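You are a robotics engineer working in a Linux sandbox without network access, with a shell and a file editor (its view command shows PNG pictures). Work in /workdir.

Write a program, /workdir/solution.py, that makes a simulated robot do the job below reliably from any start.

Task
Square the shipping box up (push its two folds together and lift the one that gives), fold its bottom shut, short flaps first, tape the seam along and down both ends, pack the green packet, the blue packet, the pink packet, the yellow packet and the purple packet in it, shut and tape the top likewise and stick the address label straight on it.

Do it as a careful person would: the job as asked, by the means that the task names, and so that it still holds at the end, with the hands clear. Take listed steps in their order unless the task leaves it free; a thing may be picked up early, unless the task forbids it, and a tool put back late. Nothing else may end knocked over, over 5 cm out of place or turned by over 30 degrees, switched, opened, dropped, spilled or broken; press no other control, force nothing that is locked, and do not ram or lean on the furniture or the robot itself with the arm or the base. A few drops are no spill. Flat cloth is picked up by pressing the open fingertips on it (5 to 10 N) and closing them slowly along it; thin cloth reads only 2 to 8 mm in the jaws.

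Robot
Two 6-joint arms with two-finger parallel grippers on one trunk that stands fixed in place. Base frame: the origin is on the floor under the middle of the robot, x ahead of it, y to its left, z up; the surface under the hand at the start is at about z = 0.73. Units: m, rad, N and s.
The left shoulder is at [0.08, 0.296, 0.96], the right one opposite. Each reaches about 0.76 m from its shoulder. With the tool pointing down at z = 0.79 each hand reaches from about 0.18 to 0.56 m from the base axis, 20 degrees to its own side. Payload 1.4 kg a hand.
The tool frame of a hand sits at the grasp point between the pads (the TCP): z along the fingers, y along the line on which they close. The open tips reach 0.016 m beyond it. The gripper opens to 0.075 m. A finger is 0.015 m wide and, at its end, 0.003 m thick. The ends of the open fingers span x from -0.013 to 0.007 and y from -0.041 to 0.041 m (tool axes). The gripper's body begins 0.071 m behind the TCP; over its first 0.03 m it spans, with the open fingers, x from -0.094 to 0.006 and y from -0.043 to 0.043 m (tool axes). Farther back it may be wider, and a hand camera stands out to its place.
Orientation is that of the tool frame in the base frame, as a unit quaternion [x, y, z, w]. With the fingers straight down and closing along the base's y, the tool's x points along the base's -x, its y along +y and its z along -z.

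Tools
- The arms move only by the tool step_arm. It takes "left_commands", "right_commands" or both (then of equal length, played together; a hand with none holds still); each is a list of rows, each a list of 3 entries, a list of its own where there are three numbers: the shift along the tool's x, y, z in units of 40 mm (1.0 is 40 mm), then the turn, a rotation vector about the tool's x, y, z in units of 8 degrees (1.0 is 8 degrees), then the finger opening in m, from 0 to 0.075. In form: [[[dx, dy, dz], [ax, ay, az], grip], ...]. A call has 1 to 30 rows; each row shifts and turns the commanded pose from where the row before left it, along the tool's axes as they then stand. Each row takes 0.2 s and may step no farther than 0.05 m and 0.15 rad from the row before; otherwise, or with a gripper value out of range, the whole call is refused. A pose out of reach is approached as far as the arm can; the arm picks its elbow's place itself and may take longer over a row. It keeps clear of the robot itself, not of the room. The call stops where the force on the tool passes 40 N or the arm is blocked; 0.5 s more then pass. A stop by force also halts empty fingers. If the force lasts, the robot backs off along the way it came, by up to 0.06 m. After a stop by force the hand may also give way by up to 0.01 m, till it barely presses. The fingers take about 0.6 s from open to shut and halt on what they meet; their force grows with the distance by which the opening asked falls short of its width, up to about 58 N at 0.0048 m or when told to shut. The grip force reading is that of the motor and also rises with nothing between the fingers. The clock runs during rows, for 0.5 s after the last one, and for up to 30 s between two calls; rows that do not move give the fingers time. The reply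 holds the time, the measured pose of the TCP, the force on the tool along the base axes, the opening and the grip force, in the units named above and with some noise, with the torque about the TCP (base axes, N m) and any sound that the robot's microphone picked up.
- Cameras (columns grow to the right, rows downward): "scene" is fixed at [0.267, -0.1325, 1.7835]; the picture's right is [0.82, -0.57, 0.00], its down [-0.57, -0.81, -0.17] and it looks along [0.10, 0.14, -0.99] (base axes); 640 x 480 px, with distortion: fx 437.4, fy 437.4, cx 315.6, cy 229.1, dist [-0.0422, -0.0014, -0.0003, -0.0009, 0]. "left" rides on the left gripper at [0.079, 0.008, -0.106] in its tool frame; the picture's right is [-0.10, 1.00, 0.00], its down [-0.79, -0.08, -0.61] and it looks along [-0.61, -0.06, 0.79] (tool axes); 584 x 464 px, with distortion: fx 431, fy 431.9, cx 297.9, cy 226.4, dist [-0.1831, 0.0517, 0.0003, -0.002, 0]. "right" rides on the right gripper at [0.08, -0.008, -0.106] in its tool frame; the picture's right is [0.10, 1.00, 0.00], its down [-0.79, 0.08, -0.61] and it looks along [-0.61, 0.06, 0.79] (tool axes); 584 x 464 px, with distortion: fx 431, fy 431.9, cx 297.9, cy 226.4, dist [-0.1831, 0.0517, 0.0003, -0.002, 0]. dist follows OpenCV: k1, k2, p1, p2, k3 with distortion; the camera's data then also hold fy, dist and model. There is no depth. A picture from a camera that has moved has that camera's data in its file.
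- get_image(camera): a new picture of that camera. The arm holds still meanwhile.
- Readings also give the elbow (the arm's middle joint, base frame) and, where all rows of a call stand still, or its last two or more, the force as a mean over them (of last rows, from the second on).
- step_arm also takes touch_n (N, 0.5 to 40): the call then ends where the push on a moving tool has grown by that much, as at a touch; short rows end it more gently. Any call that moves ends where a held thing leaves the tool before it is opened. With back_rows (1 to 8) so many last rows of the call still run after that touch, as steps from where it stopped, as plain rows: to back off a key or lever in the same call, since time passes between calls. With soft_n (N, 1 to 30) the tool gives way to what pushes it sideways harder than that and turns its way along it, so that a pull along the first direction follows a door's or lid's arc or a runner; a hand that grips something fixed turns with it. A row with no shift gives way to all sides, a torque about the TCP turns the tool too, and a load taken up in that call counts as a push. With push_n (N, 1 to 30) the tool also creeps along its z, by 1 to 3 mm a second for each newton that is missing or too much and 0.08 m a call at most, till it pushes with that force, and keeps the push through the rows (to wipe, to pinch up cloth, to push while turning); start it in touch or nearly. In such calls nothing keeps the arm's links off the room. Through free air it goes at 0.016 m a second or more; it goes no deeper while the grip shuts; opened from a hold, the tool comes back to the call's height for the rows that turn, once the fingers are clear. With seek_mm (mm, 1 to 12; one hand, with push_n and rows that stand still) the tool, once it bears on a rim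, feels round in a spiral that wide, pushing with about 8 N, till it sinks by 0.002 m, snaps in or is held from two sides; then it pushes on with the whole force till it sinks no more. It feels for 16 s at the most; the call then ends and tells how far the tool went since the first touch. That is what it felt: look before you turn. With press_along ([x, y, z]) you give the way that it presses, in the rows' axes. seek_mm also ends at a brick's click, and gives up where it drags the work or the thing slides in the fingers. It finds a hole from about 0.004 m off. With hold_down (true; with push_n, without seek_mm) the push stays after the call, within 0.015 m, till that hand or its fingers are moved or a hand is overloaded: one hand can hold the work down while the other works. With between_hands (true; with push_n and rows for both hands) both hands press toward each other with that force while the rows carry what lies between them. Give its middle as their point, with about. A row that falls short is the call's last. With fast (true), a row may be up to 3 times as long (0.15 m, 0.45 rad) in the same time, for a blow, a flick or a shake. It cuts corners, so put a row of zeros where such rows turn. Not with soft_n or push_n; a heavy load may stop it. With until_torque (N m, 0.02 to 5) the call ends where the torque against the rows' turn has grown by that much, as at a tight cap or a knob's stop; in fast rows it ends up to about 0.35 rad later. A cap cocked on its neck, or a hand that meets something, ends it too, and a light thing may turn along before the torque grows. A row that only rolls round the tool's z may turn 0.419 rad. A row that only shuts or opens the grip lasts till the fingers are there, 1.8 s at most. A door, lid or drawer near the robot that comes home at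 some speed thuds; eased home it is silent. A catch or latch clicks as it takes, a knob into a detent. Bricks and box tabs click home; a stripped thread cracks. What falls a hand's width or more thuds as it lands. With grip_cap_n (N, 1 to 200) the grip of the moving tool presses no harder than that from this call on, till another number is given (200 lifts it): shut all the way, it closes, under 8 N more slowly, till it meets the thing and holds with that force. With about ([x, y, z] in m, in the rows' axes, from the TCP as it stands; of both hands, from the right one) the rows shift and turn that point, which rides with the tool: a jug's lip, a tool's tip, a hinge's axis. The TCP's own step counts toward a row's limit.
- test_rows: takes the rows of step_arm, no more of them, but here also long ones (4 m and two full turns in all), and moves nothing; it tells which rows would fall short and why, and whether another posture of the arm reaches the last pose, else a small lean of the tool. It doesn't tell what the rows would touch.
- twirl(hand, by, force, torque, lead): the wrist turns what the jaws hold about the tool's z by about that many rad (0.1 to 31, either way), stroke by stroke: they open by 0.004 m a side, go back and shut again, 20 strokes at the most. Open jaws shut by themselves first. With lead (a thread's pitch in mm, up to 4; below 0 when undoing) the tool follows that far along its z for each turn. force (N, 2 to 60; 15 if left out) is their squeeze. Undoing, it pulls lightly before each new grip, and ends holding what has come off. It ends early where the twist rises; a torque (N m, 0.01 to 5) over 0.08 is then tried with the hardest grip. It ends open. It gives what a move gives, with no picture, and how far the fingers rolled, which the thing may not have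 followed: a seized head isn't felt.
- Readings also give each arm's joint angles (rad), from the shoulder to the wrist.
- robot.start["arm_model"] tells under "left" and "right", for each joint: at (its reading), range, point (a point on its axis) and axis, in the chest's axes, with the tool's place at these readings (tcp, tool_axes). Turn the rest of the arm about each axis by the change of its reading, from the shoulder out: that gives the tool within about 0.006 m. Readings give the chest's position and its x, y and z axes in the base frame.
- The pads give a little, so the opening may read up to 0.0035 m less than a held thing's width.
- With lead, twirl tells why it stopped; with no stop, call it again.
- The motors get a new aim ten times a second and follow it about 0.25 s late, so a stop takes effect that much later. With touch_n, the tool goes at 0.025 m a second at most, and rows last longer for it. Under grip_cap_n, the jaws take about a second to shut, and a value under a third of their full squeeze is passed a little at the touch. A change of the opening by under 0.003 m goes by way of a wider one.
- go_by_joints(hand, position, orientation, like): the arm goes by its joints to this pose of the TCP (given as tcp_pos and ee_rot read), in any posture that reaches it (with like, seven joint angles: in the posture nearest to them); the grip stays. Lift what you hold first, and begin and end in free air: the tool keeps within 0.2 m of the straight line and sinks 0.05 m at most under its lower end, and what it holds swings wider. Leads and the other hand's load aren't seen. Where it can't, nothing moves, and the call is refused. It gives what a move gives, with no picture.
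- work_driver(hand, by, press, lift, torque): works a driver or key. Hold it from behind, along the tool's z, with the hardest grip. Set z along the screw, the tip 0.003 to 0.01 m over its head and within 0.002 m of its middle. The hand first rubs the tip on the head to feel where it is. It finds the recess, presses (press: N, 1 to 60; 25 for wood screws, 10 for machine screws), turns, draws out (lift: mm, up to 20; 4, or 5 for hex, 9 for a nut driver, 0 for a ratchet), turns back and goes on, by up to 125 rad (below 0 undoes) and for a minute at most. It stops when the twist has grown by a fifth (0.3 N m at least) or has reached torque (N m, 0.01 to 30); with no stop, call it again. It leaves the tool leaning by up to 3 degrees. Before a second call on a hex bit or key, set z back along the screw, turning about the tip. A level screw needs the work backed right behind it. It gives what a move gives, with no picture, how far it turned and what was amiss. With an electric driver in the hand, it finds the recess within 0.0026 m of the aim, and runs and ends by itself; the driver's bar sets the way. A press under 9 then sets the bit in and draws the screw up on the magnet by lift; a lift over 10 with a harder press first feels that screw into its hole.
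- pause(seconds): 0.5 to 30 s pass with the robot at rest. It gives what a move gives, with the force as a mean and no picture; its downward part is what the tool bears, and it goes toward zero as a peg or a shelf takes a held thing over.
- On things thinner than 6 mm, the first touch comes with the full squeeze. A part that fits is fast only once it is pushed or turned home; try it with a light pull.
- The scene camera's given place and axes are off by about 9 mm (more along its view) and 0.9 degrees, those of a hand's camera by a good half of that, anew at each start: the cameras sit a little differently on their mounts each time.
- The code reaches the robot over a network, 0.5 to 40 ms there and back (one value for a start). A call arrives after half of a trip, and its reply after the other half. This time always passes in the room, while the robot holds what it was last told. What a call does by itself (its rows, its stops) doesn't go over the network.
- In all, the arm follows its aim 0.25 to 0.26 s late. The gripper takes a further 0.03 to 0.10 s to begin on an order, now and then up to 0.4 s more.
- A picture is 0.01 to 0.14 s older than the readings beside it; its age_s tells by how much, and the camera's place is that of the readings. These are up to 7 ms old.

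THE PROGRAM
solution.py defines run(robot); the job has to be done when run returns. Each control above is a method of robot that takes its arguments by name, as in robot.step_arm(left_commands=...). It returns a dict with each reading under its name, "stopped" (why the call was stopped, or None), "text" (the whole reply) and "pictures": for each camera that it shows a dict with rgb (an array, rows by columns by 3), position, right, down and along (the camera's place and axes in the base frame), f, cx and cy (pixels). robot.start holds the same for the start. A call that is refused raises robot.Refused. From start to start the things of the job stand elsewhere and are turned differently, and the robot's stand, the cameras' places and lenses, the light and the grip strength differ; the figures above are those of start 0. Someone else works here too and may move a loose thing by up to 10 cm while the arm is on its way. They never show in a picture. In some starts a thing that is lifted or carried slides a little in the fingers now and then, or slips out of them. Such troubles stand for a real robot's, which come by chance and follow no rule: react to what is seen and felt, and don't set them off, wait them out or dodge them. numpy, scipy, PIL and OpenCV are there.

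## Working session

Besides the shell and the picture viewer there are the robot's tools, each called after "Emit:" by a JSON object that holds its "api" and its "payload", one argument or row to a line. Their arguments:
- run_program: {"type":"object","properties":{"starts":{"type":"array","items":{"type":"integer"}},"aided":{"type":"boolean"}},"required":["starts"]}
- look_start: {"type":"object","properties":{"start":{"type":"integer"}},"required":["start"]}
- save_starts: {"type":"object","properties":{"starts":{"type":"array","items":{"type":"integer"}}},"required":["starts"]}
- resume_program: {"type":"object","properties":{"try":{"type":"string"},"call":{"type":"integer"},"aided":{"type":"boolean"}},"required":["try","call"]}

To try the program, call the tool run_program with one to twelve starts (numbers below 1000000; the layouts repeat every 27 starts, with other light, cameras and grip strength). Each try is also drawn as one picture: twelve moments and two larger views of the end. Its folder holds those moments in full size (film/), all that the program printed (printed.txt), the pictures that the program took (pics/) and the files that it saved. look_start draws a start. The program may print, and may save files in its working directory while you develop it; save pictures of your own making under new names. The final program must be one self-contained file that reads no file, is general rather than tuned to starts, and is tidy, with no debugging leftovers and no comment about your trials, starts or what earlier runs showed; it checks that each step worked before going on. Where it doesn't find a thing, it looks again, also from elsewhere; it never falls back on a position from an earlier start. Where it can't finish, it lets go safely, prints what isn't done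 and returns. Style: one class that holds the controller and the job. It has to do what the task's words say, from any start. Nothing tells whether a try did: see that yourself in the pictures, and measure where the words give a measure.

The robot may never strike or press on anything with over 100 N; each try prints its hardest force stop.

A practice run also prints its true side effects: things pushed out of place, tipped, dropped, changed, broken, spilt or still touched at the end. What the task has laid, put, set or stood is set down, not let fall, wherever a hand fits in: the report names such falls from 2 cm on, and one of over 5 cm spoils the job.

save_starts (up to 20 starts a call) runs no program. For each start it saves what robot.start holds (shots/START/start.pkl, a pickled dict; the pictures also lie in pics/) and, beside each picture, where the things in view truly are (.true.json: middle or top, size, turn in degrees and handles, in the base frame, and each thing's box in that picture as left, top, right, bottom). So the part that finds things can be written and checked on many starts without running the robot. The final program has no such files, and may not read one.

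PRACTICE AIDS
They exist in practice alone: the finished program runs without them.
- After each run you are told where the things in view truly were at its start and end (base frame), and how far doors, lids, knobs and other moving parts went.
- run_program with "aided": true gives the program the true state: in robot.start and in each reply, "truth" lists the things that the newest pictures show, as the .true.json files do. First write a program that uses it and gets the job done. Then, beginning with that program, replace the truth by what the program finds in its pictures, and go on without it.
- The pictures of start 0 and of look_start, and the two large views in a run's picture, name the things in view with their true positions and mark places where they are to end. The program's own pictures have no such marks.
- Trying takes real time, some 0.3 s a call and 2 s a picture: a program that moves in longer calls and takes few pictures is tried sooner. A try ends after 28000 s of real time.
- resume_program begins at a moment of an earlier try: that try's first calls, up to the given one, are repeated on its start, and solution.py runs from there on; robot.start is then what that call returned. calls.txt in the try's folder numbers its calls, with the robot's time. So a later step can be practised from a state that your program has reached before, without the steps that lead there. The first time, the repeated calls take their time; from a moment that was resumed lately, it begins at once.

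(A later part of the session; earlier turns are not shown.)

```bash
cd /workdir && cat src/40_box.py src/55_flaps.py src/65_tape.py dev/e14.py
```

```text
    # ---------------------------------------------------------------- the box's shape

    @staticmethod
    def panels(box):
        """Blocks of the four walls, the bottom's flaps and the top's. Axes: along the crease, away from it, outward."""
        lean = np.array([-np.cos(np.radians(box.skew)), np.sin(np.radians(box.skew)), 0])
        side = np.array([lean[1], -lean[0], 0])
        along, outward = np.array([lean, -lean, X, -X]), np.array([side, -side, -Y, Y])
        middle = np.array([X * LENGTH, -X * LENGTH, -lean * WIDTH, lean * WIDTH]) / 2 + outward * CARD / 2
        span = np.array([WIDTH, WIDTH, LENGTH, LENGTH]) / 2
        blocks = [(middle[i], np.column_stack([along[i], Z, outward[i]]), (span[i], HALF_HEIGHT[i], CARD / 2)) for i in range(4)]
        for end, up in enumerate((-Z, Z)):
            for i, angle in enumerate(np.radians(box.flaps[end])):
                away, face = up * np.cos(angle) - outward[i] * np.sin(angle), outward[i] * np.cos(angle) + up * np.sin(angle)
                blocks.append((middle[i] + up * HALF_HEIGHT[i] + away * FLAP / 2, np.column_stack([along[i], away, face]),
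                               (span[i] - 0.003, FLAP / 2, CARD / 2)))
        return [(box.centre + box.rot @ centre, box.rot @ rot, np.array(half)) for centre, rot, half in blocks]

    # ---------------------------------------------------------------- flaps

    def upper_end(self):
        return int(self.box.rot[2, 2] > 0)

    def seam(self):
        """The middle of the box's upper face, and axes along the seam (away and to the left), across it and up."""
        along = self.box.rot[:, 0] * np.sign(self.box.rot[:, 0] @ [1, 1, 0])
        return self.box.centre + Z * (HALF_HEIGHT[2] + CARD / 2), about(Z, heading(along))

    def with_flaps(self, angles):
        """The box with some of its upper flaps (index -> angle) set anew."""
        flaps = self.box.flaps.astype(float)
        for index, angle in angles.items():
            flaps[self.upper_end(), index] = angle
        return self.box._replace(flaps=flaps)

    def flap_track(self, index, states, force, reach=0.06):
        """A point of an upper flap's outer face and the push on it in each state; in the first it stands off."""
        track = []
        for k, state in enumerate(states):
            centre, rot, _ = self.panels(state)[4 + 4 * self.upper_end() + index]
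            share = np.clip(state.flaps[self.upper_end(), index] / 40, 0, 1)
            track.append((centre + rot @ [0, reach - FLAP / 2, 0.003 if k else 0.025], -rot[:, 2] * force * share))
        return track

    def plan_fold(self, hand, index, states, force, others=None, shift=np.zeros(3)):
        """A route on which the shut fingertips follow a flap through the given states."""
        track = self.flap_track(index, states, force)
        outward = self.panels(self.box)[index][1][:, 2]
        along = cross(Z, outward)
        shares = np.r_[0, np.linspace(0, 1, len(track) - 1)]

        def route(*angles):
            ways = []
            for (point, push), share in zip(track, shares):
                spin, inward, sideways = np.array(angles[:3]) * (1 - share) + np.array(angles[3:]) * share
                tool = about(outward, sideways) @ about(along, inward) @ axes(-Z, along) @ about(Z, spin)
                ways.append(touch(point + shift, tool, 0.0, push))
            return ways

        return self.choose(hand, route, [-200, 0, -60, -200, -20, -60], [200, 60, 60] * 2,
                           [self.blocks(state) for state in states], others, tries=800)

    def fold_short(self, deepest=140, hold=8):
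        """Fold both short flaps at once, so that the pushes on the box cancel, and hold them overbent till they stay."""
        states = [self.with_flaps({0: angle, 1: angle}) for angle in (0, 0, 25, 50, 75, 98, 120, deepest)]
        right = self.plan_fold("right", self.side_for("right", (0, 1)), states, 4)
        left = self.plan_fold("left", self.side_for("left", (0, 1)), states, 4, [self.body("right", q, 0.0) for q in right.path])
        self.say("short", left.score, left.values, right.score, right.values)
        self.travel("left", left.path[0], 0.0)
        self.travel("right", right.path[0], 0.0)
        for part in (slice(1, 4), slice(4, 6), slice(6, 8)):
            self.move(0.07, left=left.route[part], right=right.route[part]); true_box(self, ())
        self.state = self.robot.pause(seconds=hold); true_box(self, ())
        self.move(0.1, **{hand: [way._replace(push=np.zeros(3)) for way in choice.route[6:2:-1]]
                          for hand, choice in (("left", left), ("right", right))}); true_box(self, ())

    def astride(self, point, slant, pitch, push=np.zeros(3)):
        """The open right hand with its right fingertip on a point and the other across the seam from it."""
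        tool = self.seam()[1] @ about(Z, slant) @ about(Y, 90 + pitch)
        return touch(point + tool[:, 1] * (OPEN / 2 + 0.001) + Z * 0.002, tool, OPEN, push)

    def fold_long(self, clear_of):
        """Fold both long flaps and leave the right hand holding them shut, clear of the given balls."""
        own = {hand: self.side_for(hand, (2, 3)) for hand in HANDS}
        states = [self.with_flaps({own["left"]: left, own["right"]: right})
                  for left, right in ((0, 0), (0, 0), (20, 18), (42, 30), (65, 32), (90, 34), (90, 62), (90, 90))]
        track, along = self.flap_track(own["right"], states, 6), self.seam()[1][:, 0]
        track[0] = (track[1][0] + Z * 0.045 - self.seam()[1][:, 1] * 0.012, np.zeros(3))

        def route(shift, slant, pitch):
            return [self.astride(point + along * shift, slant, pitch, push) for point, push in track]

        right = self.choose("right", route, [0.0, 30, 42], [0.1, 52, 80], [self.blocks(state) for state in states],
                            [None] * 7 + [clear_of])
        left = self.plan_fold("left", own["left"], states, 6, [self.body("right", q, OPEN) for q in right.path],
                              along * right.values[0])
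        self.say("long", left.score, left.values, right.score, right.values)
        self.travel("right", right.path[0], OPEN)
        self.travel("left", left.path[0], 0.0)
        for part in (slice(1, 4), slice(4, 6), slice(6, 8)):
            self.move(0.06, left=left.route[part], right=right.route[part]); true_box(self, ())
        held, left = right.route[-1], left.route[-1]._replace(push=np.zeros(3))
        self.move(0.06, left=[left, left._replace(place=left.place - left.rot[:, 2] * 0.02)], right=held._replace(push=2 * held.push))
        true_box(self, ())

    # ---------------------------------------------------------------- taping

    def roller_way(self, along, height, tilt, normal=0.0, force=0.0):
        """The gun, nose down and tilted, with its roller on a point of the box; the surface's normal is turned from upright."""
        middle, frame = self.seam()
        outward = frame @ about(Y, normal) @ Z
        rot = frame @ about(Y, -tilt) @ np.column_stack([-Z, -X, Y])
        return self.gun_way(middle + frame @ [along, 0, height] + outward * ROLLER_RADIUS, rot, ROLLER, -outward * force)

    def tape_route(self, first, middle, last, force=0.0):
        end = LENGTH / 2 + CARD
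        return [self.roller_way(-end - 0.025, -TAIL, first, -90), self.roller_way(-end, -TAIL, first, -90, force),
                self.roller_way(-end, -0.004, first, -90, force), self.roller_way(-end, 0, first, -45, force),
                self.roller_way(-end + 0.025, 0, first, 0, force), self.roller_way(0.06, 0, middle, 0, force),
                self.roller_way(end - 0.004, 0, last, 0, force), self.roller_way(end, 0, last, 45, force),
                self.roller_way(end, -0.004, last, 90, force), self.roller_way(end, -TAIL, last, 90, force)]
def main(d):
    b=true_box(d)
    st,c=d.plan_turn((0,1),(0.38,0.15),0,90,'left',spins=(60,120)); show(d,'l',c['left']); show(d,'r',c['right'])
    d.turn_box(st,c); b=true_box(d); d.mark('stood'); assert abs(b.skew-90)<10
    d.fold_short(140,12)
    if DRY: d.box=d.with_flaps({0:90,1:90})
    d.travel('left',PARK); b=true_box(d); d.mark('short')
    assert d.box.flaps[0,:2].min()>50
    d.steer_box(np.array([0.39,0.06]),25-heading(b.rot[:,0])); b=true_box(d); d.mark('yawed'); assert abs(heading(b.rot[:,0])-25)<10
    d.set_held(d.gun_grasp(BACKWARD_LEAN,True))
    clear=np.vstack([d.body('left',d.inverse('left',*w[:2]),0.022) for w in d.tape_route(0,-25,-45)[:5]])
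    d.load['left'],d.cargo['left']=None,np.zeros((0,5))
    d.fold_long(clear); true_box(d); d.mark('long')
    if DRY: d.box=d.with_flaps({2:90,3:90})
    assert d.box.flaps[0,2:].min()>70
    d.take_gun(BACKWARD_LEAN,True)
    true_box(d); r=d.tape_route(0,-25,-45,4)
    d.travel('left',d.posture('left',*r[0][:2]),speed=0.15); true_box(d,('scene','left','right')); d.mark('gun')
    tape1(d)
def where(d):
    c,G=d.gun_pose(); m,F=d.seam(); true_box(d,()); d.say('roller',(F.T@(c+G@ROLLER-m)*1000).round(1),'force',(F.T@d.effort('left',c+G@ROLLER-d.pose('left')[0])).round(1))
def tape1(d):
    r=d.tape_route(0,-25,-45,4); z=d.tape_route(0,-25,-45,0); E=LENGTH/2+CARD
    d.move(0.025,left=[z[1],r[1]],wait=2); where(d); d.look('left')
    d.move(0.04,left=r[2]); where(d); d.look('left')
    d.move(0.03,left=r[3:5]+[d.roller_way(-E+0.025,0,0,0,10)]); where(d); d.look('left'); d.look('scene')
    p,R=d.target('right'); d.move(0.06,right=[Way(p,R),Way(p+Z*0.02-R[:,2]*0.04,R)]); where(d)
    m,F=d.seam()
    v=vantage(d,'right',m-F[:,0]*0.06,F@np.array([0.6,1,-0.8]),0.3); d.travel('right',d.posture('right',*v)); d.look('right'); where(d)
    d.move(0.05,left=d.roller_way(0.02,0,0,0,10)); where(d); d.look('right'); d.look('scene')
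    d.move(0.05,left=[d.roller_way(0.08,0,-10,0,8),r[6]]); where(d); d.look('right'); d.look('scene'); d.mark('far')
    others=np.vstack([d.body('left',d.inverse('left',*w[:2])) for w in r[6:]]); m,F=d.seam()
    c=show(d,'hold',d.choose('right',lambda s,*a:[d.astride(m+F@[s,-0.025,0.03],*a),d.astride(m+F@[s,-0.025,0.002],*a,-Z*8)],[-0.06,30,42],[0.0,52,80],others=[others]*2))
    d.travel('right',c.path[0]); d.move(0.03,right=c.route[1])
    d.move(0.03,left=r[7:9]); where(d)
    d.move(0.03,left=r[9]); where(d); d.look('scene'); d.look('left'); d.mark('down')
    for a in (-35,-25,-15):
        d.move(0.03,left=d.roller_way(E,-TAIL,a,90,2)); where(d); d.look('left')
    d.move(0.03,left=d.roller_way(E+0.04,-TAIL,-15,90,0)); where(d); d.look('left'); d.look('scene')
```

```bash
cd /workdir && cat src/45_square.py src/50_turn.py src/60_gun.py dev/harness.py dev/mk.py dev/dry.py
```

```text
    # ---------------------------------------------------------------- squaring

    @staticmethod
    def flat_frame(box):
        """The point on the table under the flat box's left fold, and axes that run ahead, to the left and up."""
        frame = about(Z, heading(box.rot[:, 0]) - 90)
        return np.r_[box.centre[:2], TABLE] + frame @ Y * (LENGTH + WIDTH) / 2, frame

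    def slide_flat(self, origin, frame):
        """Press on the flat box with both hands and draw it over the table."""
        start = self.flat_frame(self.box)
        routes = {}
        for hand, y in (("left", -0.04), ("right", -0.25)):
            def route(*angles):
                return [touch(o + f @ [-0.03, y, z], f @ leaning(*angles), 0.0, -Z * push) for (o, f), z, push in (
                    (start, 0.04, 0), (start, 0.018, 0), (start, 0.009, 3), ((origin, frame), 0.009, 3), ((origin, frame), 0.04, 0))]
            choice = self.choose(hand, route, [0, -20, -40], [40, 30, 40], first=[15, 0 if hand == "left" else 20, 0])
            self.travel(hand, choice.path[0], 0.0)
            routes[hand] = choice.route
        for k, speed in ((1, 0.08), (2, 0.02), (3, 0.05), (4, 0.06)):
            self.move(speed, **{hand: route[k] for hand, route in routes.items()})

    def tips(self, hand):
        place, rot = self.pose(hand)
        return place + rot[:, 2] * 0.015

    def span(self):
        return np.linalg.norm(self.tips("left") - self.tips("right"))

    @staticmethod
    def fold_ways(frame, left, right, force, skew=0.0, down=0.0):
        """Waypoints for shut fingertips on the two folds, pushing them together."""
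        push = unit(left - right) * force
        opened = np.clip((skew - 20) / 100, 0, 1.1)
        return dict(left=touch(left, frame @ leaning(10, -27 - 13 * opened, 15), 0.0, -push - Z * down),
                    right=touch(right, frame @ leaning(24 - 4 * opened, 29 + opened, -18), 0.0, push - Z * down))

    def move_both(self, speed, steps):
        return self.move(speed, **{hand: [step[hand] for step in steps] for hand in HANDS})

    def square_once(self, height, spot):
        """Push the folds together, lift them till the walls give, and open the box beyond square. False if it stayed flat."""
        origin, frame = self.flat_frame(self.box)

        def flat(out, lifts, force=0.0, down=0.0):
            return self.fold_ways(frame, origin + frame @ [0.0, out, lifts[0]],
                                  origin + frame @ [0.0, -LENGTH - WIDTH - out, lifts[1]], force, 0, down)

        def arc(skew, tilt, force, out=0.0):
            long = LENGTH * np.array([0, np.cos(np.radians(tilt)), np.sin(np.radians(tilt))])
            short = WIDTH * np.array([0, -np.cos(np.radians(skew - tilt)), np.sin(np.radians(skew - tilt))])
            share = np.clip((skew - 30) / 60, 0, 1)
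            hinge = origin + frame @ [0.0, -LENGTH, 0.0045] + share * np.r_[spot - (origin - frame[:, 1] * LENGTH / 2)[:2], 0]
            apart = unit(long - short) * out
            return self.fold_ways(frame, hinge + frame @ (long + apart * [1, 1, 0]), hinge + frame @ (short - apart), force, skew)

        for hand, way in flat(0.012, (0.03, 0.03)).items():
            self.travel(hand, self.posture(hand, *way[:2]), 0.0)
        self.move_both(0.02, [flat(0.012, (0.002, 0.002), down=2)])
        level = np.array([self.tips(hand)[2] for hand in HANDS]) - TABLE + [0.0, height]
        self.move_both(0.02, [flat(0.012, level + 0.001), flat(0.003, level, 1), flat(0.003, level, 5)])
        self.say('level', level, [self.tips(hand)[2] - TABLE for hand in HANDS], self.span())
        if self.span() > 0.395:
            self.move_both(0.04, [flat(0.003, level + [0.03, 0.026], 7)])
        if self.span() > 0.395:
            self.move_both(0.1, [flat(0.003, level + [0.03, 0.026], 12)])
            before = self.span()
            self.move_both(0.1, [flat(0.003, level + [0.03, 0.026], 27)] * 2); true_box(self, ())
            self.move_both(0.05, [arc(27, 11, 22), arc(38, 14, 11)]); true_box(self, ())
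            self.say('span', before, self.span())
            if 0.33 < self.span() < before - 0.008:
                self.move_both(0.09, [arc(55, 16, 6), arc(75, 19, 4), arc(95, 23, 3), arc(115, 28, 3), arc(135, 33, 4)]); true_box(self, ())
                self.state = self.robot.pause(seconds=8); true_box(self, ())
                away = arc(88, 0.7, 0, 0.035)
                self.move_both(0.09, [arc(120, 26, 2), arc(108, 17, 1.5), arc(96, 6, 1), arc(90, 0.7, 0.3), away,
                                      {hand: way._replace(place=way.place + Z * 0.02) for hand, way in away.items()}])
                return True
            if self.span() > 0.33:
                self.move_both(0.06, [flat(0.003, level + 0.01, 5), flat(0.003, level + 0.001, 2), flat(0.014, level + 0.003)])
        self.move_both(0.08, [flat(0.014, (0.04, 0.04))])
        return False

    # ---------------------------------------------------------------- turning the box

    def set_on_table(self, box, lift=0.0):
        """The same box with its lowest corner on the table, or so far above it."""
        lowest = min(centre[2] - np.abs(rot[2]) @ half for centre, rot, half in self.panels(box))
        return box._replace(centre=box.centre + Z * (TABLE + lift - lowest))

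    def side_for(self, hand, pair):
        """Of two facing walls or flaps, the one on that hand's side."""
        return max(pair, key=lambda index: SIDE[hand] * self.panels(self.box)[index][0][1])

    def plan_turn(self, pair, spot, swing, roll, driver, raised=0.0, spins=(-180, 180)):
        """Routes that hold the box between two walls as in a lathe, roll it, swing it round and set it down at a spot.

        The driver's open fingertips roll it; the other hand's shut fingers are a pivot.
        """
        box = self.box
        axis = self.panels(box)[self.side_for("left", pair)][1][:, 2]
        shares = np.r_[0, 0, np.linspace(0, 1, 7), 1, 1]
        lifts = np.r_[0, 0, [0.03] * 7, 0, 0]
        outs = np.r_[0.025, [0] * 9, 0.025]
        states = [self.set_on_table(box._replace(centre=box.centre + (np.r_[spot, 0] - box.centre) * share,
                                                 rot=about(Z, swing * share) @ about(axis, roll * share) @ box.rot), up)
                  for share, up in zip(shares, lifts)]
        scenes = [self.blocks(state) for state in states]

        def grips(hand):
            for state, share, out in zip(states, shares, outs):
                centre, rot, _ = self.panels(state)[self.side_for(hand, pair)]
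                yield centre + rot[:, 2] * (CARD / 2 + out) + rot[:, 1] * raised, rot, share

        def drive(held, spin, *leans):
            return [touch(point, rot @ about(Z, spin) @ about(Y, 180 + np.interp(share, [0, 1], leans)), OPEN)
                    for point, rot, share in held]

        def pivot(held, spin, across, down):
            return [touch(point, about(Z, heading(-rot[:, 2]) + across) @ about(Y, 90 + down) @ about(Z, spin), 0.0)
                    for point, rot, _ in held]

        return states, {
            driver: self.choose(driver, partial(drive, list(grips(driver))), [spins[0], -42, -42], [spins[1], 42, 42], scenes),
            OTHER[driver]: self.choose(OTHER[driver], partial(pivot, list(grips(OTHER[driver]))), [-110, -35, 0], [110, 35, 40],
                                       scenes)}

    def turn_box(self, states, choices, squeeze=7.0):
        routes = {hand: choice.route for hand, choice in choices.items()}
        for hand, choice in choices.items():
            self.travel(hand, choice.path[0], choice.route[0].opening)
        pressed = {hand: [way._replace(push=unit(far.place + far.rot[:, 2] * 0.015 - way.place - way.rot[:, 2] * 0.015) * squeeze)
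                          for way, far in zip(routes[hand], routes[OTHER[hand]])] for hand in HANDS}
        self.move(0.04, **{hand: [routes[hand][1], pressed[hand][1]] for hand in HANDS}); slips(self)
        for part in (slice(2, 3), slice(3, 5), slice(5, 7), slice(7, 9), slice(9, 10)):
            self.move(0.08, **{hand: route[part] for hand, route in pressed.items()}); slips(self)
        self.move(0.05, **{hand: route[-2:] for hand, route in routes.items()})
        self.box = states[-1]

    def steer_box(self, spot, swing):
        """Pinch an upright long flap and slide the box to a spot, swinging it round."""
        box = self.box
        states = [box._replace(centre=box.centre + np.r_[spot - box.centre[:2], 0] * share, rot=about(Z, swing * share) @ box.rot)
                  for share in np.r_[0, np.linspace(0, 1, 5), 1]]

        def route(index, spin, along, lean):
            ways = []
            for state, depth in zip(states, [-0.025] + [0.02] * 5 + [-0.025]):
                centre, rot, _ = self.panels(state)[4 + 4 * self.upper_end() + index]
                tool = axes(-rot[:, 1], rot[:, 2] * spin) @ about(Y, lean)
                ways.append(touch(centre + rot @ [along, FLAP / 2 - depth, 0], tool, 0.04))
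            return ways

        scenes = [self.blocks(state) for state in states]
        hand, choice = max(((hand, self.choose(hand, partial(route, index, spin), [-0.08, -60], [0.08, 60], scenes, tries=50))
                            for hand in HANDS for index in (2, 3) for spin in (1, -1)), key=lambda found: found[1].score)
        self.say("steer", hand, choice.score, choice.values)
        self.travel(hand, choice.path[0], 0.04)
        self.move(0.07, **{hand: choice.route[1]})
        self.fingers(4, **{hand: 0.0})
        self.move(0.1, wait=1, **{hand: [way._replace(opening=0.0) for way in choice.route[2:-1]]})
        self.fingers(3, **{hand: 0.04})
        self.move(0.1, **{hand: choice.route[-1]})
        self.box = states[-1]

    # ---------------------------------------------------------------- the tape gun

    @staticmethod
    def gun_blocks(centre, rot):
        return [(centre + rot @ middle, rot, np.array(half)) for middle, half in GUN_PARTS]

    def set_gun(self, centre, rot):
        self.gun = (centre, rot)
        self.things["gun"] = self.gun_blocks(centre, rot)

    @staticmethod
    def gun_grasp(lean, backward):
        """The TCP and the tool's axes in the gun's frame."""
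        return touch(HANDLE, leaning(lean, 0, 180 * backward))[:2]

    def set_held(self, held):
        """Note how the left hand holds the gun."""
        self.held = held
        ring = np.array([(np.cos(a), np.sin(a), 0) for a in np.arange(0, 6.28, 0.524)])
        outline = np.vstack([ROLL + ring * ROLL_RADIUS, [(0.1, -0.05, 0), (0.127, -0.026, 0), (-0.02, -0.035, 0)]])
        points = np.vstack([outline + Z * GUN_HEIGHT, outline - Z * GUN_HEIGHT])
        want = np.minimum(BERTH, 0.06 * np.linalg.norm((points - ROLLER)[:, :2], axis=1))
        balls = np.vstack([np.c_[points, 0 * want, want], [(*ROLLER + Z * z, ROLLER_RADIUS, 0) for z in (-0.018, 0.018)],
                           [(u, -0.0175, 0, 0.016, 0.01) for u in (-0.14, -0.11, -0.08)]])
        balls[:, :3] = (balls[:, :3] - held[0]) @ held[1]
        self.cargo["left"] = balls
        self.load["left"] = (GUN_MASS, (GUN_BALANCE - held[0]) @ held[1])

    def gun_way(self, place, rot, point=np.zeros(3), push=np.zeros(3)):
        """The waypoint that brings a point of the held gun to a place, pushing there."""
        arm = rot @ (point - self.held[0])
        return Way(place - arm, rot @ self.held[1], None, np.r_[push, np.cross(arm, push)])

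    def gun_pose(self):
        place, tool = self.pose("left")
        rot = tool @ self.held[1].T
        return place - rot @ self.held[0], rot

    def grasp_route(self, centre, rot, lean, backward):
        place, tool = self.gun_grasp(lean, backward)
        return [Way(centre + rot @ place + Z * height, rot @ tool, 0.05) for height in (0.07, 0.0)]

    def take_gun(self, lean, backward):
        centre, rot = self.gun
        over, down = self.grasp_route(centre, rot, lean, backward)
        self.travel("left", self.posture("left", *over[:2]), 0.05)
        self.move(0.08, left=down)
        self.fingers(5, left=0.0)
        place, tool = self.pose("left")
        held = rot.T @ (place - centre)
        held[1] = HANDLE[1]
        self.set_held((held, axes(rot.T @ tool[:, 2] * [1, 0, 1], -Y if backward else Y)))
        del self.things["gun"]
        self.move(0.05, left=self.gun_way(centre + Z * 0.05, rot))

    def lay_gun(self, centre, rot):
        over = self.gun_way(centre + Z * 0.05, rot)
        self.travel("left", self.posture("left", *over[:2]), speed=0.15)
        self.move(0.06, left=self.gun_way(centre + Z * 0.012, rot))
        self.move(0.02, left=self.gun_way(centre - Z * 0.002, rot))
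        centre, rot = self.gun_pose()
        self.load["left"], self.cargo["left"] = None, np.zeros((0, 5))
        self.fingers(2, left=0.0)
        self.fingers(4, left=0.05)
        place, tool = self.target("left")
        self.move(0.08, left=Way(place + Z * 0.07, tool))
        self.set_gun(np.r_[centre[:2], TABLE + GUN_HEIGHT], about(Z, heading(rot[:, 0])))

    def park_gun(self, left_of):
        """Move the gun to a place to the left of the work where it can be taken either way round."""
        self.gun_home = home, home_rot = self.gun
        nearest = (home + home_rot @ [-0.155, 0, 0])[0] - 0.01
        outline = np.array([(-0.155, -0.03, 0), (-0.02, -0.05, 0), (-0.02, 0.06, 0), (0.09, 0.06, 0), (0.153, -0.063, 0)])

        def pose(x, y, yaw):
            rot = about(Z, yaw)
            corners = outline @ rot.T
            return np.array([nearest + x - corners[:, 0].min(), left_of + y - corners[:, 1].min(), home[2]]), rot

        def route(lean, *rest):
            return (self.grasp_route(home, home_rot, lean, False) + self.grasp_route(*pose(*rest), lean, False)
                    + self.grasp_route(*pose(*rest), BACKWARD_LEAN, True))

        choice = self.choose("left", route, [0, -0.05, 0, -100], [45, 0.06, 0.08, -10], [self.blocks(but=["gun"])] * 6,
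                             first=[20, 0.02, 0, -30], tries=400)
        self.say("park", choice.score, choice.values)
        self.gun_lean, self.gun_rest = choice.values[0], pose(*choice.values[1:])
        self.take_gun(self.gun_lean, False)
        self.lay_gun(*self.gun_rest)

# ======================= development harness =======================
import pickle, time, base64, zlib, traceback, copy
np.set_printoptions(precision=4,suppress=True,linewidth=200)
DEV=[]; DRY=False
class Spy:
    def __init__(s,robot,dev): s.r=robot; s.start=robot.start; s.Refused=robot.Refused; s.dev=dev
    def __getattr__(s,name):
        def call(**kw):
            r=getattr(s.r,name)(**kw); s.dev.heard(name,kw,r); return r
        return call
class Dev(BoxPacker):
    SKIP=('robot','state','records','out','T')
    def __init__(s,robot,saved=None):
        DEV[:]=[s]; s.records=[]; s.out=open('log.txt','w'); s.T={}; s.calls=0; s.tag=''
        if saved and 'calls' in saved:
            s.adrift=set(); s.random=np.random.default_rng(0); s.box=None; s.things={}; s.cargo={h:np.zeros((0,5)) for h in HANDS}
            s.robot=Spy(robot,s); s.state=robot.start if 'left_tcp_pos' in robot.start else saved['state']
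            s.__dict__.update({k:(Box(*v[1:]) if isinstance(v,tuple) and len(v) and isinstance(v[0],str) and v[0]=='Box' else v) for k,v in saved.items() if k not in s.SKIP})
        else:
            BoxPacker.__init__(s,Spy(robot,s))
            if saved: s.__dict__.update(saved)
        s.see(robot.start)
    def plain(s,keys): return {k:(('Box',)+tuple(v) if isinstance(v,Box) else copy.copy(v)) for k,v in s.__dict__.items() if k in keys}
    def see(s,r):
        for t in r.get('truth') or []: s.T[t['name'].replace('shipping box ','')]=dict(t,call=s.calls)
    def say(s,*a):
        print('#%d'%s.calls,*a,file=s.out,flush=True)
    def heard(s,name,kw,r):
        s.calls+=1; s.see(r)
        s.records.append(dict(n=s.calls,name=name,kw=kw,aim=copy.deepcopy(s.aim),goal=copy.deepcopy(s.goal),load=dict(s.load),push=dict(s.push),lead=dict(s.lead),more=s.plain(('grip','things','gun','held','cargo','box','adrift')),reply={k:v for k,v in r.items() if k!='pictures'}))
        if 'left_tcp_pos' in r and name!='test_rows':
            s.state=r; o='%.1f'%r['clock']
            for h in HANDS:
                if h+'_commands' in kw or kw.get('hand')==h:
                    p,R=s.pose(h); g,G=s.target(h)
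                    o+=' |%s %s e%s %.1fd F%s g%.1f/%.0f'%(h[0],p.round(3),((p-g)*1000).round(1),np.degrees(np.linalg.norm(turn_of(R@G.T))),s.effort(h).round(1),r[h+'_finger_gap']*1000,r[h+'_finger_force'])
            extra=[l for l in r['text'].split('\n') if not l.startswith(('clock','left_','right_','chest','left joints','right joints','stops so far'))]
            s.say(o,r['stopped'] or '',' '.join(extra))
    def look(s,name):
        v=BoxPacker.look(s,name)
        cv2.imwrite('v%04d_%s.png'%(s.calls,name),v['rgb'][:,:,::-1])
        s.records[-1]['view']={k:x for k,x in v.items() if k!='rgb'}; v['n']=s.calls
        return v
    def tell(s,*cams):
        for c in cams or ('scene',): s.look(c)
        b=s.T.get('shipping box')
        if b: s.say('BOX',b['centre'],'yaw',b['yaw'],'tilt',b['tilt'],'' if b['call']==s.calls else 'OLD',' '.join('%s=%.0f'%(k.replace(' bottom flap','B').replace(' top flap','T').replace(' wall','W'),t['now']) for k,t in sorted(s.T.items()) if 'now' in t and t['call']>s.calls-3))
    def mark(s,name):
        d={k:(('Box',)+tuple(v) if isinstance(v,Box) else v) for k,v in s.__dict__.items() if k not in s.SKIP}; d['state']={k:v for k,v in s.state.items() if k!='pictures'}
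        pickle.dump(d,open('ck_%s.pkl'%name,'wb')); s.say('MARK',name)
def run(robot):
    saved=None
    if SAVED:
        saved=pickle.loads(zlib.decompress(base64.b64decode(SAVED)))
        if 'calls' not in saved: saved=saved.get(tuple(np.round(robot.start['pictures']['scene']['position'],3)))
    d=Dev(robot,saved)
    try: main(d)
    except Exception: print(traceback.format_exc()[-900:]); d.say(traceback.format_exc())
    finally:
        d.mark('end'); pickle.dump(d.records,open('rec.pkl','wb'))
def vantage(d,hand,P,dirn,r,up=None):
    dirn=unit(dirn); mp,mr=d.mount[hand]; best=None
    for a in range(0,360,15):
        C=axes(dirn,X if abs(dirn[0])<0.9 else Y)@about(Z,a); R=C@mr.T; p=P-dirn*r-R@mp
        q=d.inverse(hand,p,R)
        if d.slack(q)<0.05: continue
        m=d.slack(q)+ (R[2,0]*0.2)
        if p[2]>0.8 and (best is None or m>best[0]): best=(m,p,R)
    return best and best[1:]
def true_blocks(d,skip=()):
    B={}
    for k,t in d.T.items():
        if k.endswith('packet') or k in('address label',): B[k]=(np.array(t['centre']),about(Z,t['yaw']),np.array(t['size'])/2)
    l=d.T['address label']; R=about(Z,l['yaw']+90); B['feeder']=(np.array(l['centre'])+R@[0.026,0,-0.0375],R,np.array([0.06,0.06,0.0375]))
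    g=d.T.get('red tape gun') or dict(centre=[0.474,0.409,0.759],yaw=10); R=about(Z,g['yaw']); c=np.array(g['centre'])
    B['handle']=(c+R@[-0.093,-0.017,0],R,np.array([0.062,0.018,0.016])); B['head']=(c+R@[0.06,0,0],R,np.array([0.094,0.0625,0.029]))
    return {k:v for k,v in B.items() if k not in skip}
TABLE_BLOCK=(np.array([0.5,0,TABLE-0.5]),np.eye(3),np.array([2,2,0.5]))
def tool(lean_x,lean_y,y=Y,frame=np.eye(3)):
    """fingers pointing down, leaning toward +x and +y by so many degrees"""
    return frame@axes([np.tan(np.radians(lean_x)),np.tan(np.radians(lean_y)),-1],np.array(y,float))
def tip(p,R,g=None,f=(0,0,0)): return Way(np.array(p)-R[:,2]*0.015,R,g,np.array(f,float))
def box_frame(d):
    b=d.T['shipping box']; c=np.array(b['centre']); F=about(Z,b['yaw']+90); c[2]=TABLE
    return c,F
def theta(d):
    t=max((d.T[k] for k in('left wall','right wall') if k in d.T),key=lambda t:t['call']); return t['now']
def gun_axes(t,a):
    a=np.radians(a); u=-Z*np.cos(a)+t*np.sin(a); v=-Z*np.sin(a)-t*np.cos(a); return np.column_stack([u,v,np.cross(u,v)])
def gun_truth(d):
    g=d.T.get('red tape gun') or dict(centre=[0.474,0.409,0.759],yaw=10)
    return np.array(g['centre']),about(Z,g['yaw'])
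WALLS=('left','right','front','back')
def fit_truth(T,last=None):
    """Box from truth entries"""
    sk=[t['now'] if k!='back wall' else 180-t['now'] for k,t in T.items() if k.endswith(' wall')]
    sk=np.mean(sk) if sk else last.skew
    fl=np.zeros((2,4)) if last is None else last.flaps.copy()
    for e,en in enumerate(('bottom','top')):
        for i,w in enumerate(WALLS):
            if f'{w} {en} flap' in T: fl[e,i]=T[f'{w} {en} flap']['now']
    P=BoxPacker.panels(Box(np.zeros(3),np.eye(3),sk,fl)); A=[];B=[]
    for i,w in enumerate(WALLS):
        k='shipping box' if w=='front' else w+' wall'
        if k in T: A.append(P[i][0]); B.append(T[k]['centre'])
        for e,en in enumerate(('bottom','top')):
            t=T.get(f'{w} {en} flap')
            if t: c,R,h=P[4+4*e+i]; A+=[c,c-R[:,1]*h[1]]; B+=[t['centre'],t['pivot']]
    A,B=np.array(A),np.array(B)
    a,b=A.mean(0),B.mean(0); U,_,Vt=np.linalg.svd((B-b).T@(A-a)); R=U@np.diag([1,1,np.linalg.det(U@Vt)])@Vt
    return Box(b-R@a,R,sk,fl),np.abs((A-a)@R.T+b-B).max()
def true_box(d,look=('scene',),quiet=False):
    for c in look: d.look(c)
    if DRY and getattr(d,'box',None): return d.box
    n=max(t['call'] for k,t in d.T.items() if 'flap' in k)
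    d.box,e=fit_truth({k:t for k,t in d.T.items() if t['call']==n},getattr(d,'box',None))
    b=d.box
    if not quiet: d.say('BOX',b.centre.round(3),'a',b.rot[:,0].round(2),'h',b.rot[:,2].round(2),'skew %.1f'%b.skew,b.flaps.round().astype(int).tolist(),'err %.1f'%(e*1000))
    return b
def gap_tips(d):
    (p,R),(q,S)=d.pose('left'),d.pose('right'); return np.linalg.norm(p+R[:,2]*0.015-q-S[:,2]*0.015)
def true_things(d):
    B=true_blocks(d); d.things={k:[v] for k,v in B.items() if k not in('handle','head')}; d.set_gun(*gun_truth(d))
def show(d,name,c): d.say(name,'%.2f'%c.score,None if c.values is None else c.values.round(3)); assert c.score>0.3,name; return c

def start_truth(d):
    d.swing(left=PARK,right=PARK); d.look('scene')
    if 'red tape gun' not in d.T and not DRY:
        d.swing(left=d.posture('left',*vantage(d,'left',np.array([0.48,0.45,0.76]),np.array([0.5,0,-1]),0.33))); d.look('left'); assert 'red tape gun' in d.T; d.look('scene')
    true_things(d); return true_box(d,())

def slips(d):
    b=true_box(d,()); o=[]
    for h in HANDS:
        c,R,_=min(d.panels(b)[:4],key=lambda p:abs((d.tips(h)-p[0])@p[1][:,2])); o.append(((d.tips(h)-c)@R*1000).round(0))
    d.say('   tips on walls',*o)
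#!/usr/bin/env python3
"""mk.py exp.py [checkpoint.pkl | cal | runs/X@call]"""
import sys,glob,pickle,base64,zlib,os
import numpy as np
src=''.join(open(f).read() for f in sorted(glob.glob('/workdir/src/*.py')))
saved=''
if len(sys.argv)>2:
    a=sys.argv[2]
    if '@' in a:
        R,n=a.split('@'); n=int(n); cks=[pickle.load(open(f,'rb')) for f in glob.glob(R+'/ck_*.pkl')]
        d=min((c for c in cks if c['calls']>=n),key=lambda c:c['calls'])
        rec=[r for r in pickle.load(open(R+'/rec.pkl','rb')) if r['n']<=n]; r=rec[-1]; assert r['n']==n
        d.update({k:r[k] for k in('aim','goal','load','push','lead')}); d.update(r.get('more',{})); d['calls']=n
        d['state']=[x for x in rec if 'left_tcp_pos' in x['reply'] and x['name']!='test_rows'][-1]['reply']
        if 'more' not in r:
            for h in('left','right'): d['grip'][h]=[x['kw'][h+'_commands'][-1][2] for x in rec if h+'_commands' in x['kw']][-1]
        raw=pickle.dumps(d)
    else: raw=open('/workdir/dev/cal.pkl' if a=='cal' else a,'rb').read()
    saved=base64.b64encode(zlib.compress(raw)).decode()
    d=pickle.loads(raw)
    if 'calls' in d: print('resume at call',d['calls'])
open('/workdir/solution.py','w').write(src+open('/workdir/dev/harness.py').read()+open(sys.argv[1]).read()+'\nSAVED=%r\n'%saved)
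compile(open('/workdir/solution.py').read(),'s','exec')
#!/usr/bin/env python3
"""dry.py start : run solution.py against an ideal fake robot (reach checks only)"""
import sys,os,pickle,json,types,tempfile
import numpy as np
st=int(sys.argv[1])
src=open('/workdir/solution.py').read(); G={}; exec(compile(src,'solution.py','exec'),G)
start=pickle.load(open(f'/workdir/shots/{st}/start.pkl','rb'))
T=[]
for c in ['scene','left','right']: T+=json.load(open(f'/workdir/shots/{st}/pics/000_{c}.true.json'))['things']
start['truth']=T
class Fake:
    Refused=Exception
    def __init__(s): s.start=dict(start); s.t=0; 'resume' in sys.argv and s.start.pop('left_tcp_pos')
    def reply(s):
        d=G['DEV'][0]; r=dict(start); r.pop('truth'); r['text']=''; r['stopped']=None; r['clock']=s.t
        for h in ('left','right'):
            q=np.zeros(7); q[G['JOINTS']]=d.goal[h]; r[h+'_joint angles']=list(q); r[h+'_finger_gap']=max(d.grip[h],0.003)
        return r
    def step_arm(s,**k):
        for h in ('left','right'):
            for row in k.get(h+'_commands',[]):
                m=3 if k.get('fast') else 1
                assert np.linalg.norm(row[0])*0.04<=0.05*m and np.radians(np.linalg.norm(row[1])*8)<=0.15*m,('row too long',row)
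        s.t+=0.5+0.2*max(len(k.get(h+'_commands',[])) for h in ('left','right')); return s.reply()
    def go_by_joints(s,**k): return s.reply()
    def pause(s,seconds): s.t+=seconds; return s.reply()
    def get_image(s,camera): return dict(pictures={camera:start['pictures'][camera]},text='')
os.makedirs('/tmp/dry',exist_ok=True); os.chdir('/tmp/dry')
f=Fake(); G['DRY']=True; G['run'](f); print('dry: %.0f s, %d calls'%(f.t,G['DEV'][0].calls))
```

```bash
cd /workdir; tail -40 runs/037_start9/log.txt; cat runs/037_start9/calls.txt | tail -30
```

```text
#47 BOX [0.379 0.149 0.866] a [ 0.09  1.   -0.  ] h [ 0. -0. -1.] skew 92.1 [[147, 147, -2, -2], [0, 0, 0, 0]] err 0.7
#48 116.0  
#48 BOX [0.38  0.149 0.866] a [ 0.09  1.   -0.  ] h [ 0. -0. -1.] skew 92.1 [[147, 151, -1, -2], [0, 0, 0, 0]] err 0.7
#49 118.9 |l [0.381 0.236 0.963] e[-0.8  0.8 -1. ] 0.3d F[ 0.  -0.   0.7] g0.0/42 |r [0.364 0.059 0.962] e[-0.6 -0.8 -2.6] 0.3d F[-0.1 -0.4  0.7] g0.2/45  
#49 BOX [0.38  0.149 0.866] a [ 0.09  1.   -0.  ] h [-0. -0. -1.] skew 92.1 [[90, 91, -1, -2], [0, 0, 0, 0]] err 0.7
#50 121.7 |l [0.268 0.397 1.073] e[-1.6  0.1  1.4] 0.5d F[-0.1  0.1 -0.2] g0.0/42  
#51 BOX [0.38  0.149 0.866] a [ 0.09  1.   -0.  ] h [-0. -0. -1.] skew 92.1 [[90, 91, -1, -2], [0, 0, 0, 1]] err 0.7
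#51 MARK short
#51 steer right 1.5 [ -0.0139 -45.5221]
#52 125.4 |r [0.288 0.128 1.041] e[ 0.6 -2.3  2.2] 0.3d F[ 0.   0.7 -0.3] g39.7/0  
#53 126.8 |r [0.289 0.128 0.995] e[ 0.2 -2.2  1.3] 0.6d F[-0.2  0.3 -0.6] g39.7/0  
#54 128.3 |r [0.289 0.127 0.995] e[ 0.6 -2.5  1.4] 0.5d F[-0.1  0.5 -0.9] g2.3/60  
#55 131.4 |r [0.327 0.131 0.994] e[-0.9  1.9  0.8] 0.7d F[-0.  -0.6  0.1] g2.3/60  
#56 133.2 |r [0.328 0.13  0.995] e[0.1 1.4 1.9] 0.7d F[-0.2 -0.6  0.1] g39.3/0  
#57 134.3 |r [0.327 0.129 1.038] e[-0.1 -0.8 -0.6] 0.2d F[-0.3 -0.4  0.3] g39.3/0  
#58 BOX [0.393 0.063 0.866] a [ 0.9   0.43 -0.  ] h [-0.  0. -1.] skew 92.0 [[90, 91, -1, -2], [0, 0, 0, 1]] err 0.8
#58 MARK yawed
#58 long 1.1716499232857267 [124.01    60.     -30.6714 105.95    58.7403 -19.9105] 1.1072930083196095 [ 0.0734 49.7776 48.8294]
#59 137.6 |r [0.465 0.003 1.036] e[-0.5 -1.2  1.3] 0.4d F[-0.3 -0.  -0.7] g75.0/0  
#60 140.1 |l [0.399 0.209 0.982] e[ 0.2  4.5 -1.7] 1.4d F[-0.1 -0.3 -0.3] g0.0/42  
#61 142.5 |l [0.43  0.151 0.972] e[3.3 2.9 2. ] 1.1d F[ 2.6 -5.7 -4.9] g0.0/42 |r [0.454 0.029 0.985] e[  6.3 -13.7   1.5] 3.3d F[-1.8  7.  -4.1] g75.0/0  
#61 BOX [0.4   0.054 0.866] a [ 0.87  0.49 -0.  ] h [-0.  0. -1.] skew 87.8 [[90, 91, 33, 18], [0, 0, -1, 1]] err 0.6
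#62 144.0 |l [0.439 0.129 0.928] e[2.6 1.2 1. ] 0.9d F[-0.1 -0.7 -7.1] g0.0/42 |r [0.447 0.044 0.977] e[ 1.3 -2.2 -4.1] 1.8d F[-3.2  3.6 -1.4] g75.0/0  
#62 BOX [0.388 0.075 0.865] a [ 0.87  0.48 -0.  ] h [ 0.01 -0.01 -1.  ] skew 88.2 [[90, 91, 90, 13], [0, 0, 14, 1]] err 0.6
#63 145.8 |l [0.439 0.131 0.927] e[2.4 3.1 0.2] 0.3d F[ 1.  -2.1 -7.7] g0.0/42 |r [0.449 0.049 0.945] e[ 15.3 -23.7  11.8] 6.7d F[  1.1   7.4 -12.4] g75.0/0  
#63 BOX [0.385 0.081 0.864] a [0.87 0.49 0.  ] h [ 0.01 -0.02 -1.  ] skew 88.2 [[90, 91, 90, 12], [0, 0, 17, 1]] err 0.6
#64 147.5 |l [0.429 0.141 0.945] e[ 3.1 -0.9  8.2] 1.9d F[ 0.3 -0.4 -1.8] g0.0/42 |r [0.448 0.049 0.943] e[ 14.5 -23.5  10.4] 6.9d F[  1.1   7.1 -18. ] g75.0/0  
#64 BOX [0.385 0.081 0.864] a [0.87 0.49 0.  ] h [ 0.01 -0.02 -1.  ] skew 88.2 [[90, 91, 77, 13], [0, 0, 17, -2]] err 0.7
#65 BOX [0.385 0.081 0.864] a [0.87 0.49 0.  ] h [ 0.01 -0.02 -1.  ] skew 88.2 [[90, 91, 77, 13], [0, 0, 17, -2]] err 0.7
#65 MARK long
#65 Traceback (most recent call last):
  File "solution.py", line 1098, in run
    try: main(d)
         ~~~~^^^
  File "solution.py", line 1192, in main
    assert d.box.flaps[0,2:].min()>70
           ^^^^^^^^^^^^^^^^^^^^^^^^^^
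AssertionError

#65 MARK end
36 77.5 s step_arm
37 79.2 s step_arm
38 80.9 s step_arm
39 82.7 s step_arm
40 83.6 s step_arm
41 85.8 s step_arm
42 85.8 s get_image
43 93.8 s step_arm
44 96.9 s step_arm
45 99.1 s step_arm
46 101.3 s step_arm
47 103.4 s step_arm
48 116.0 s pause
49 118.9 s step_arm
50 121.7 s step_arm
51 121.7 s get_image
52 125.4 s step_arm
53 126.8 s step_arm
54 128.3 s step_arm
55 131.4 s step_arm
56 133.2 s step_arm
57 134.3 s step_arm
58 134.3 s get_image
59 137.6 s step_arm
60 140.1 s step_arm
61 142.5 s step_arm
62 144.0 s step_arm
63 145.8 s step_arm
64 147.5 s step_arm
65 147.5 s get_image
```

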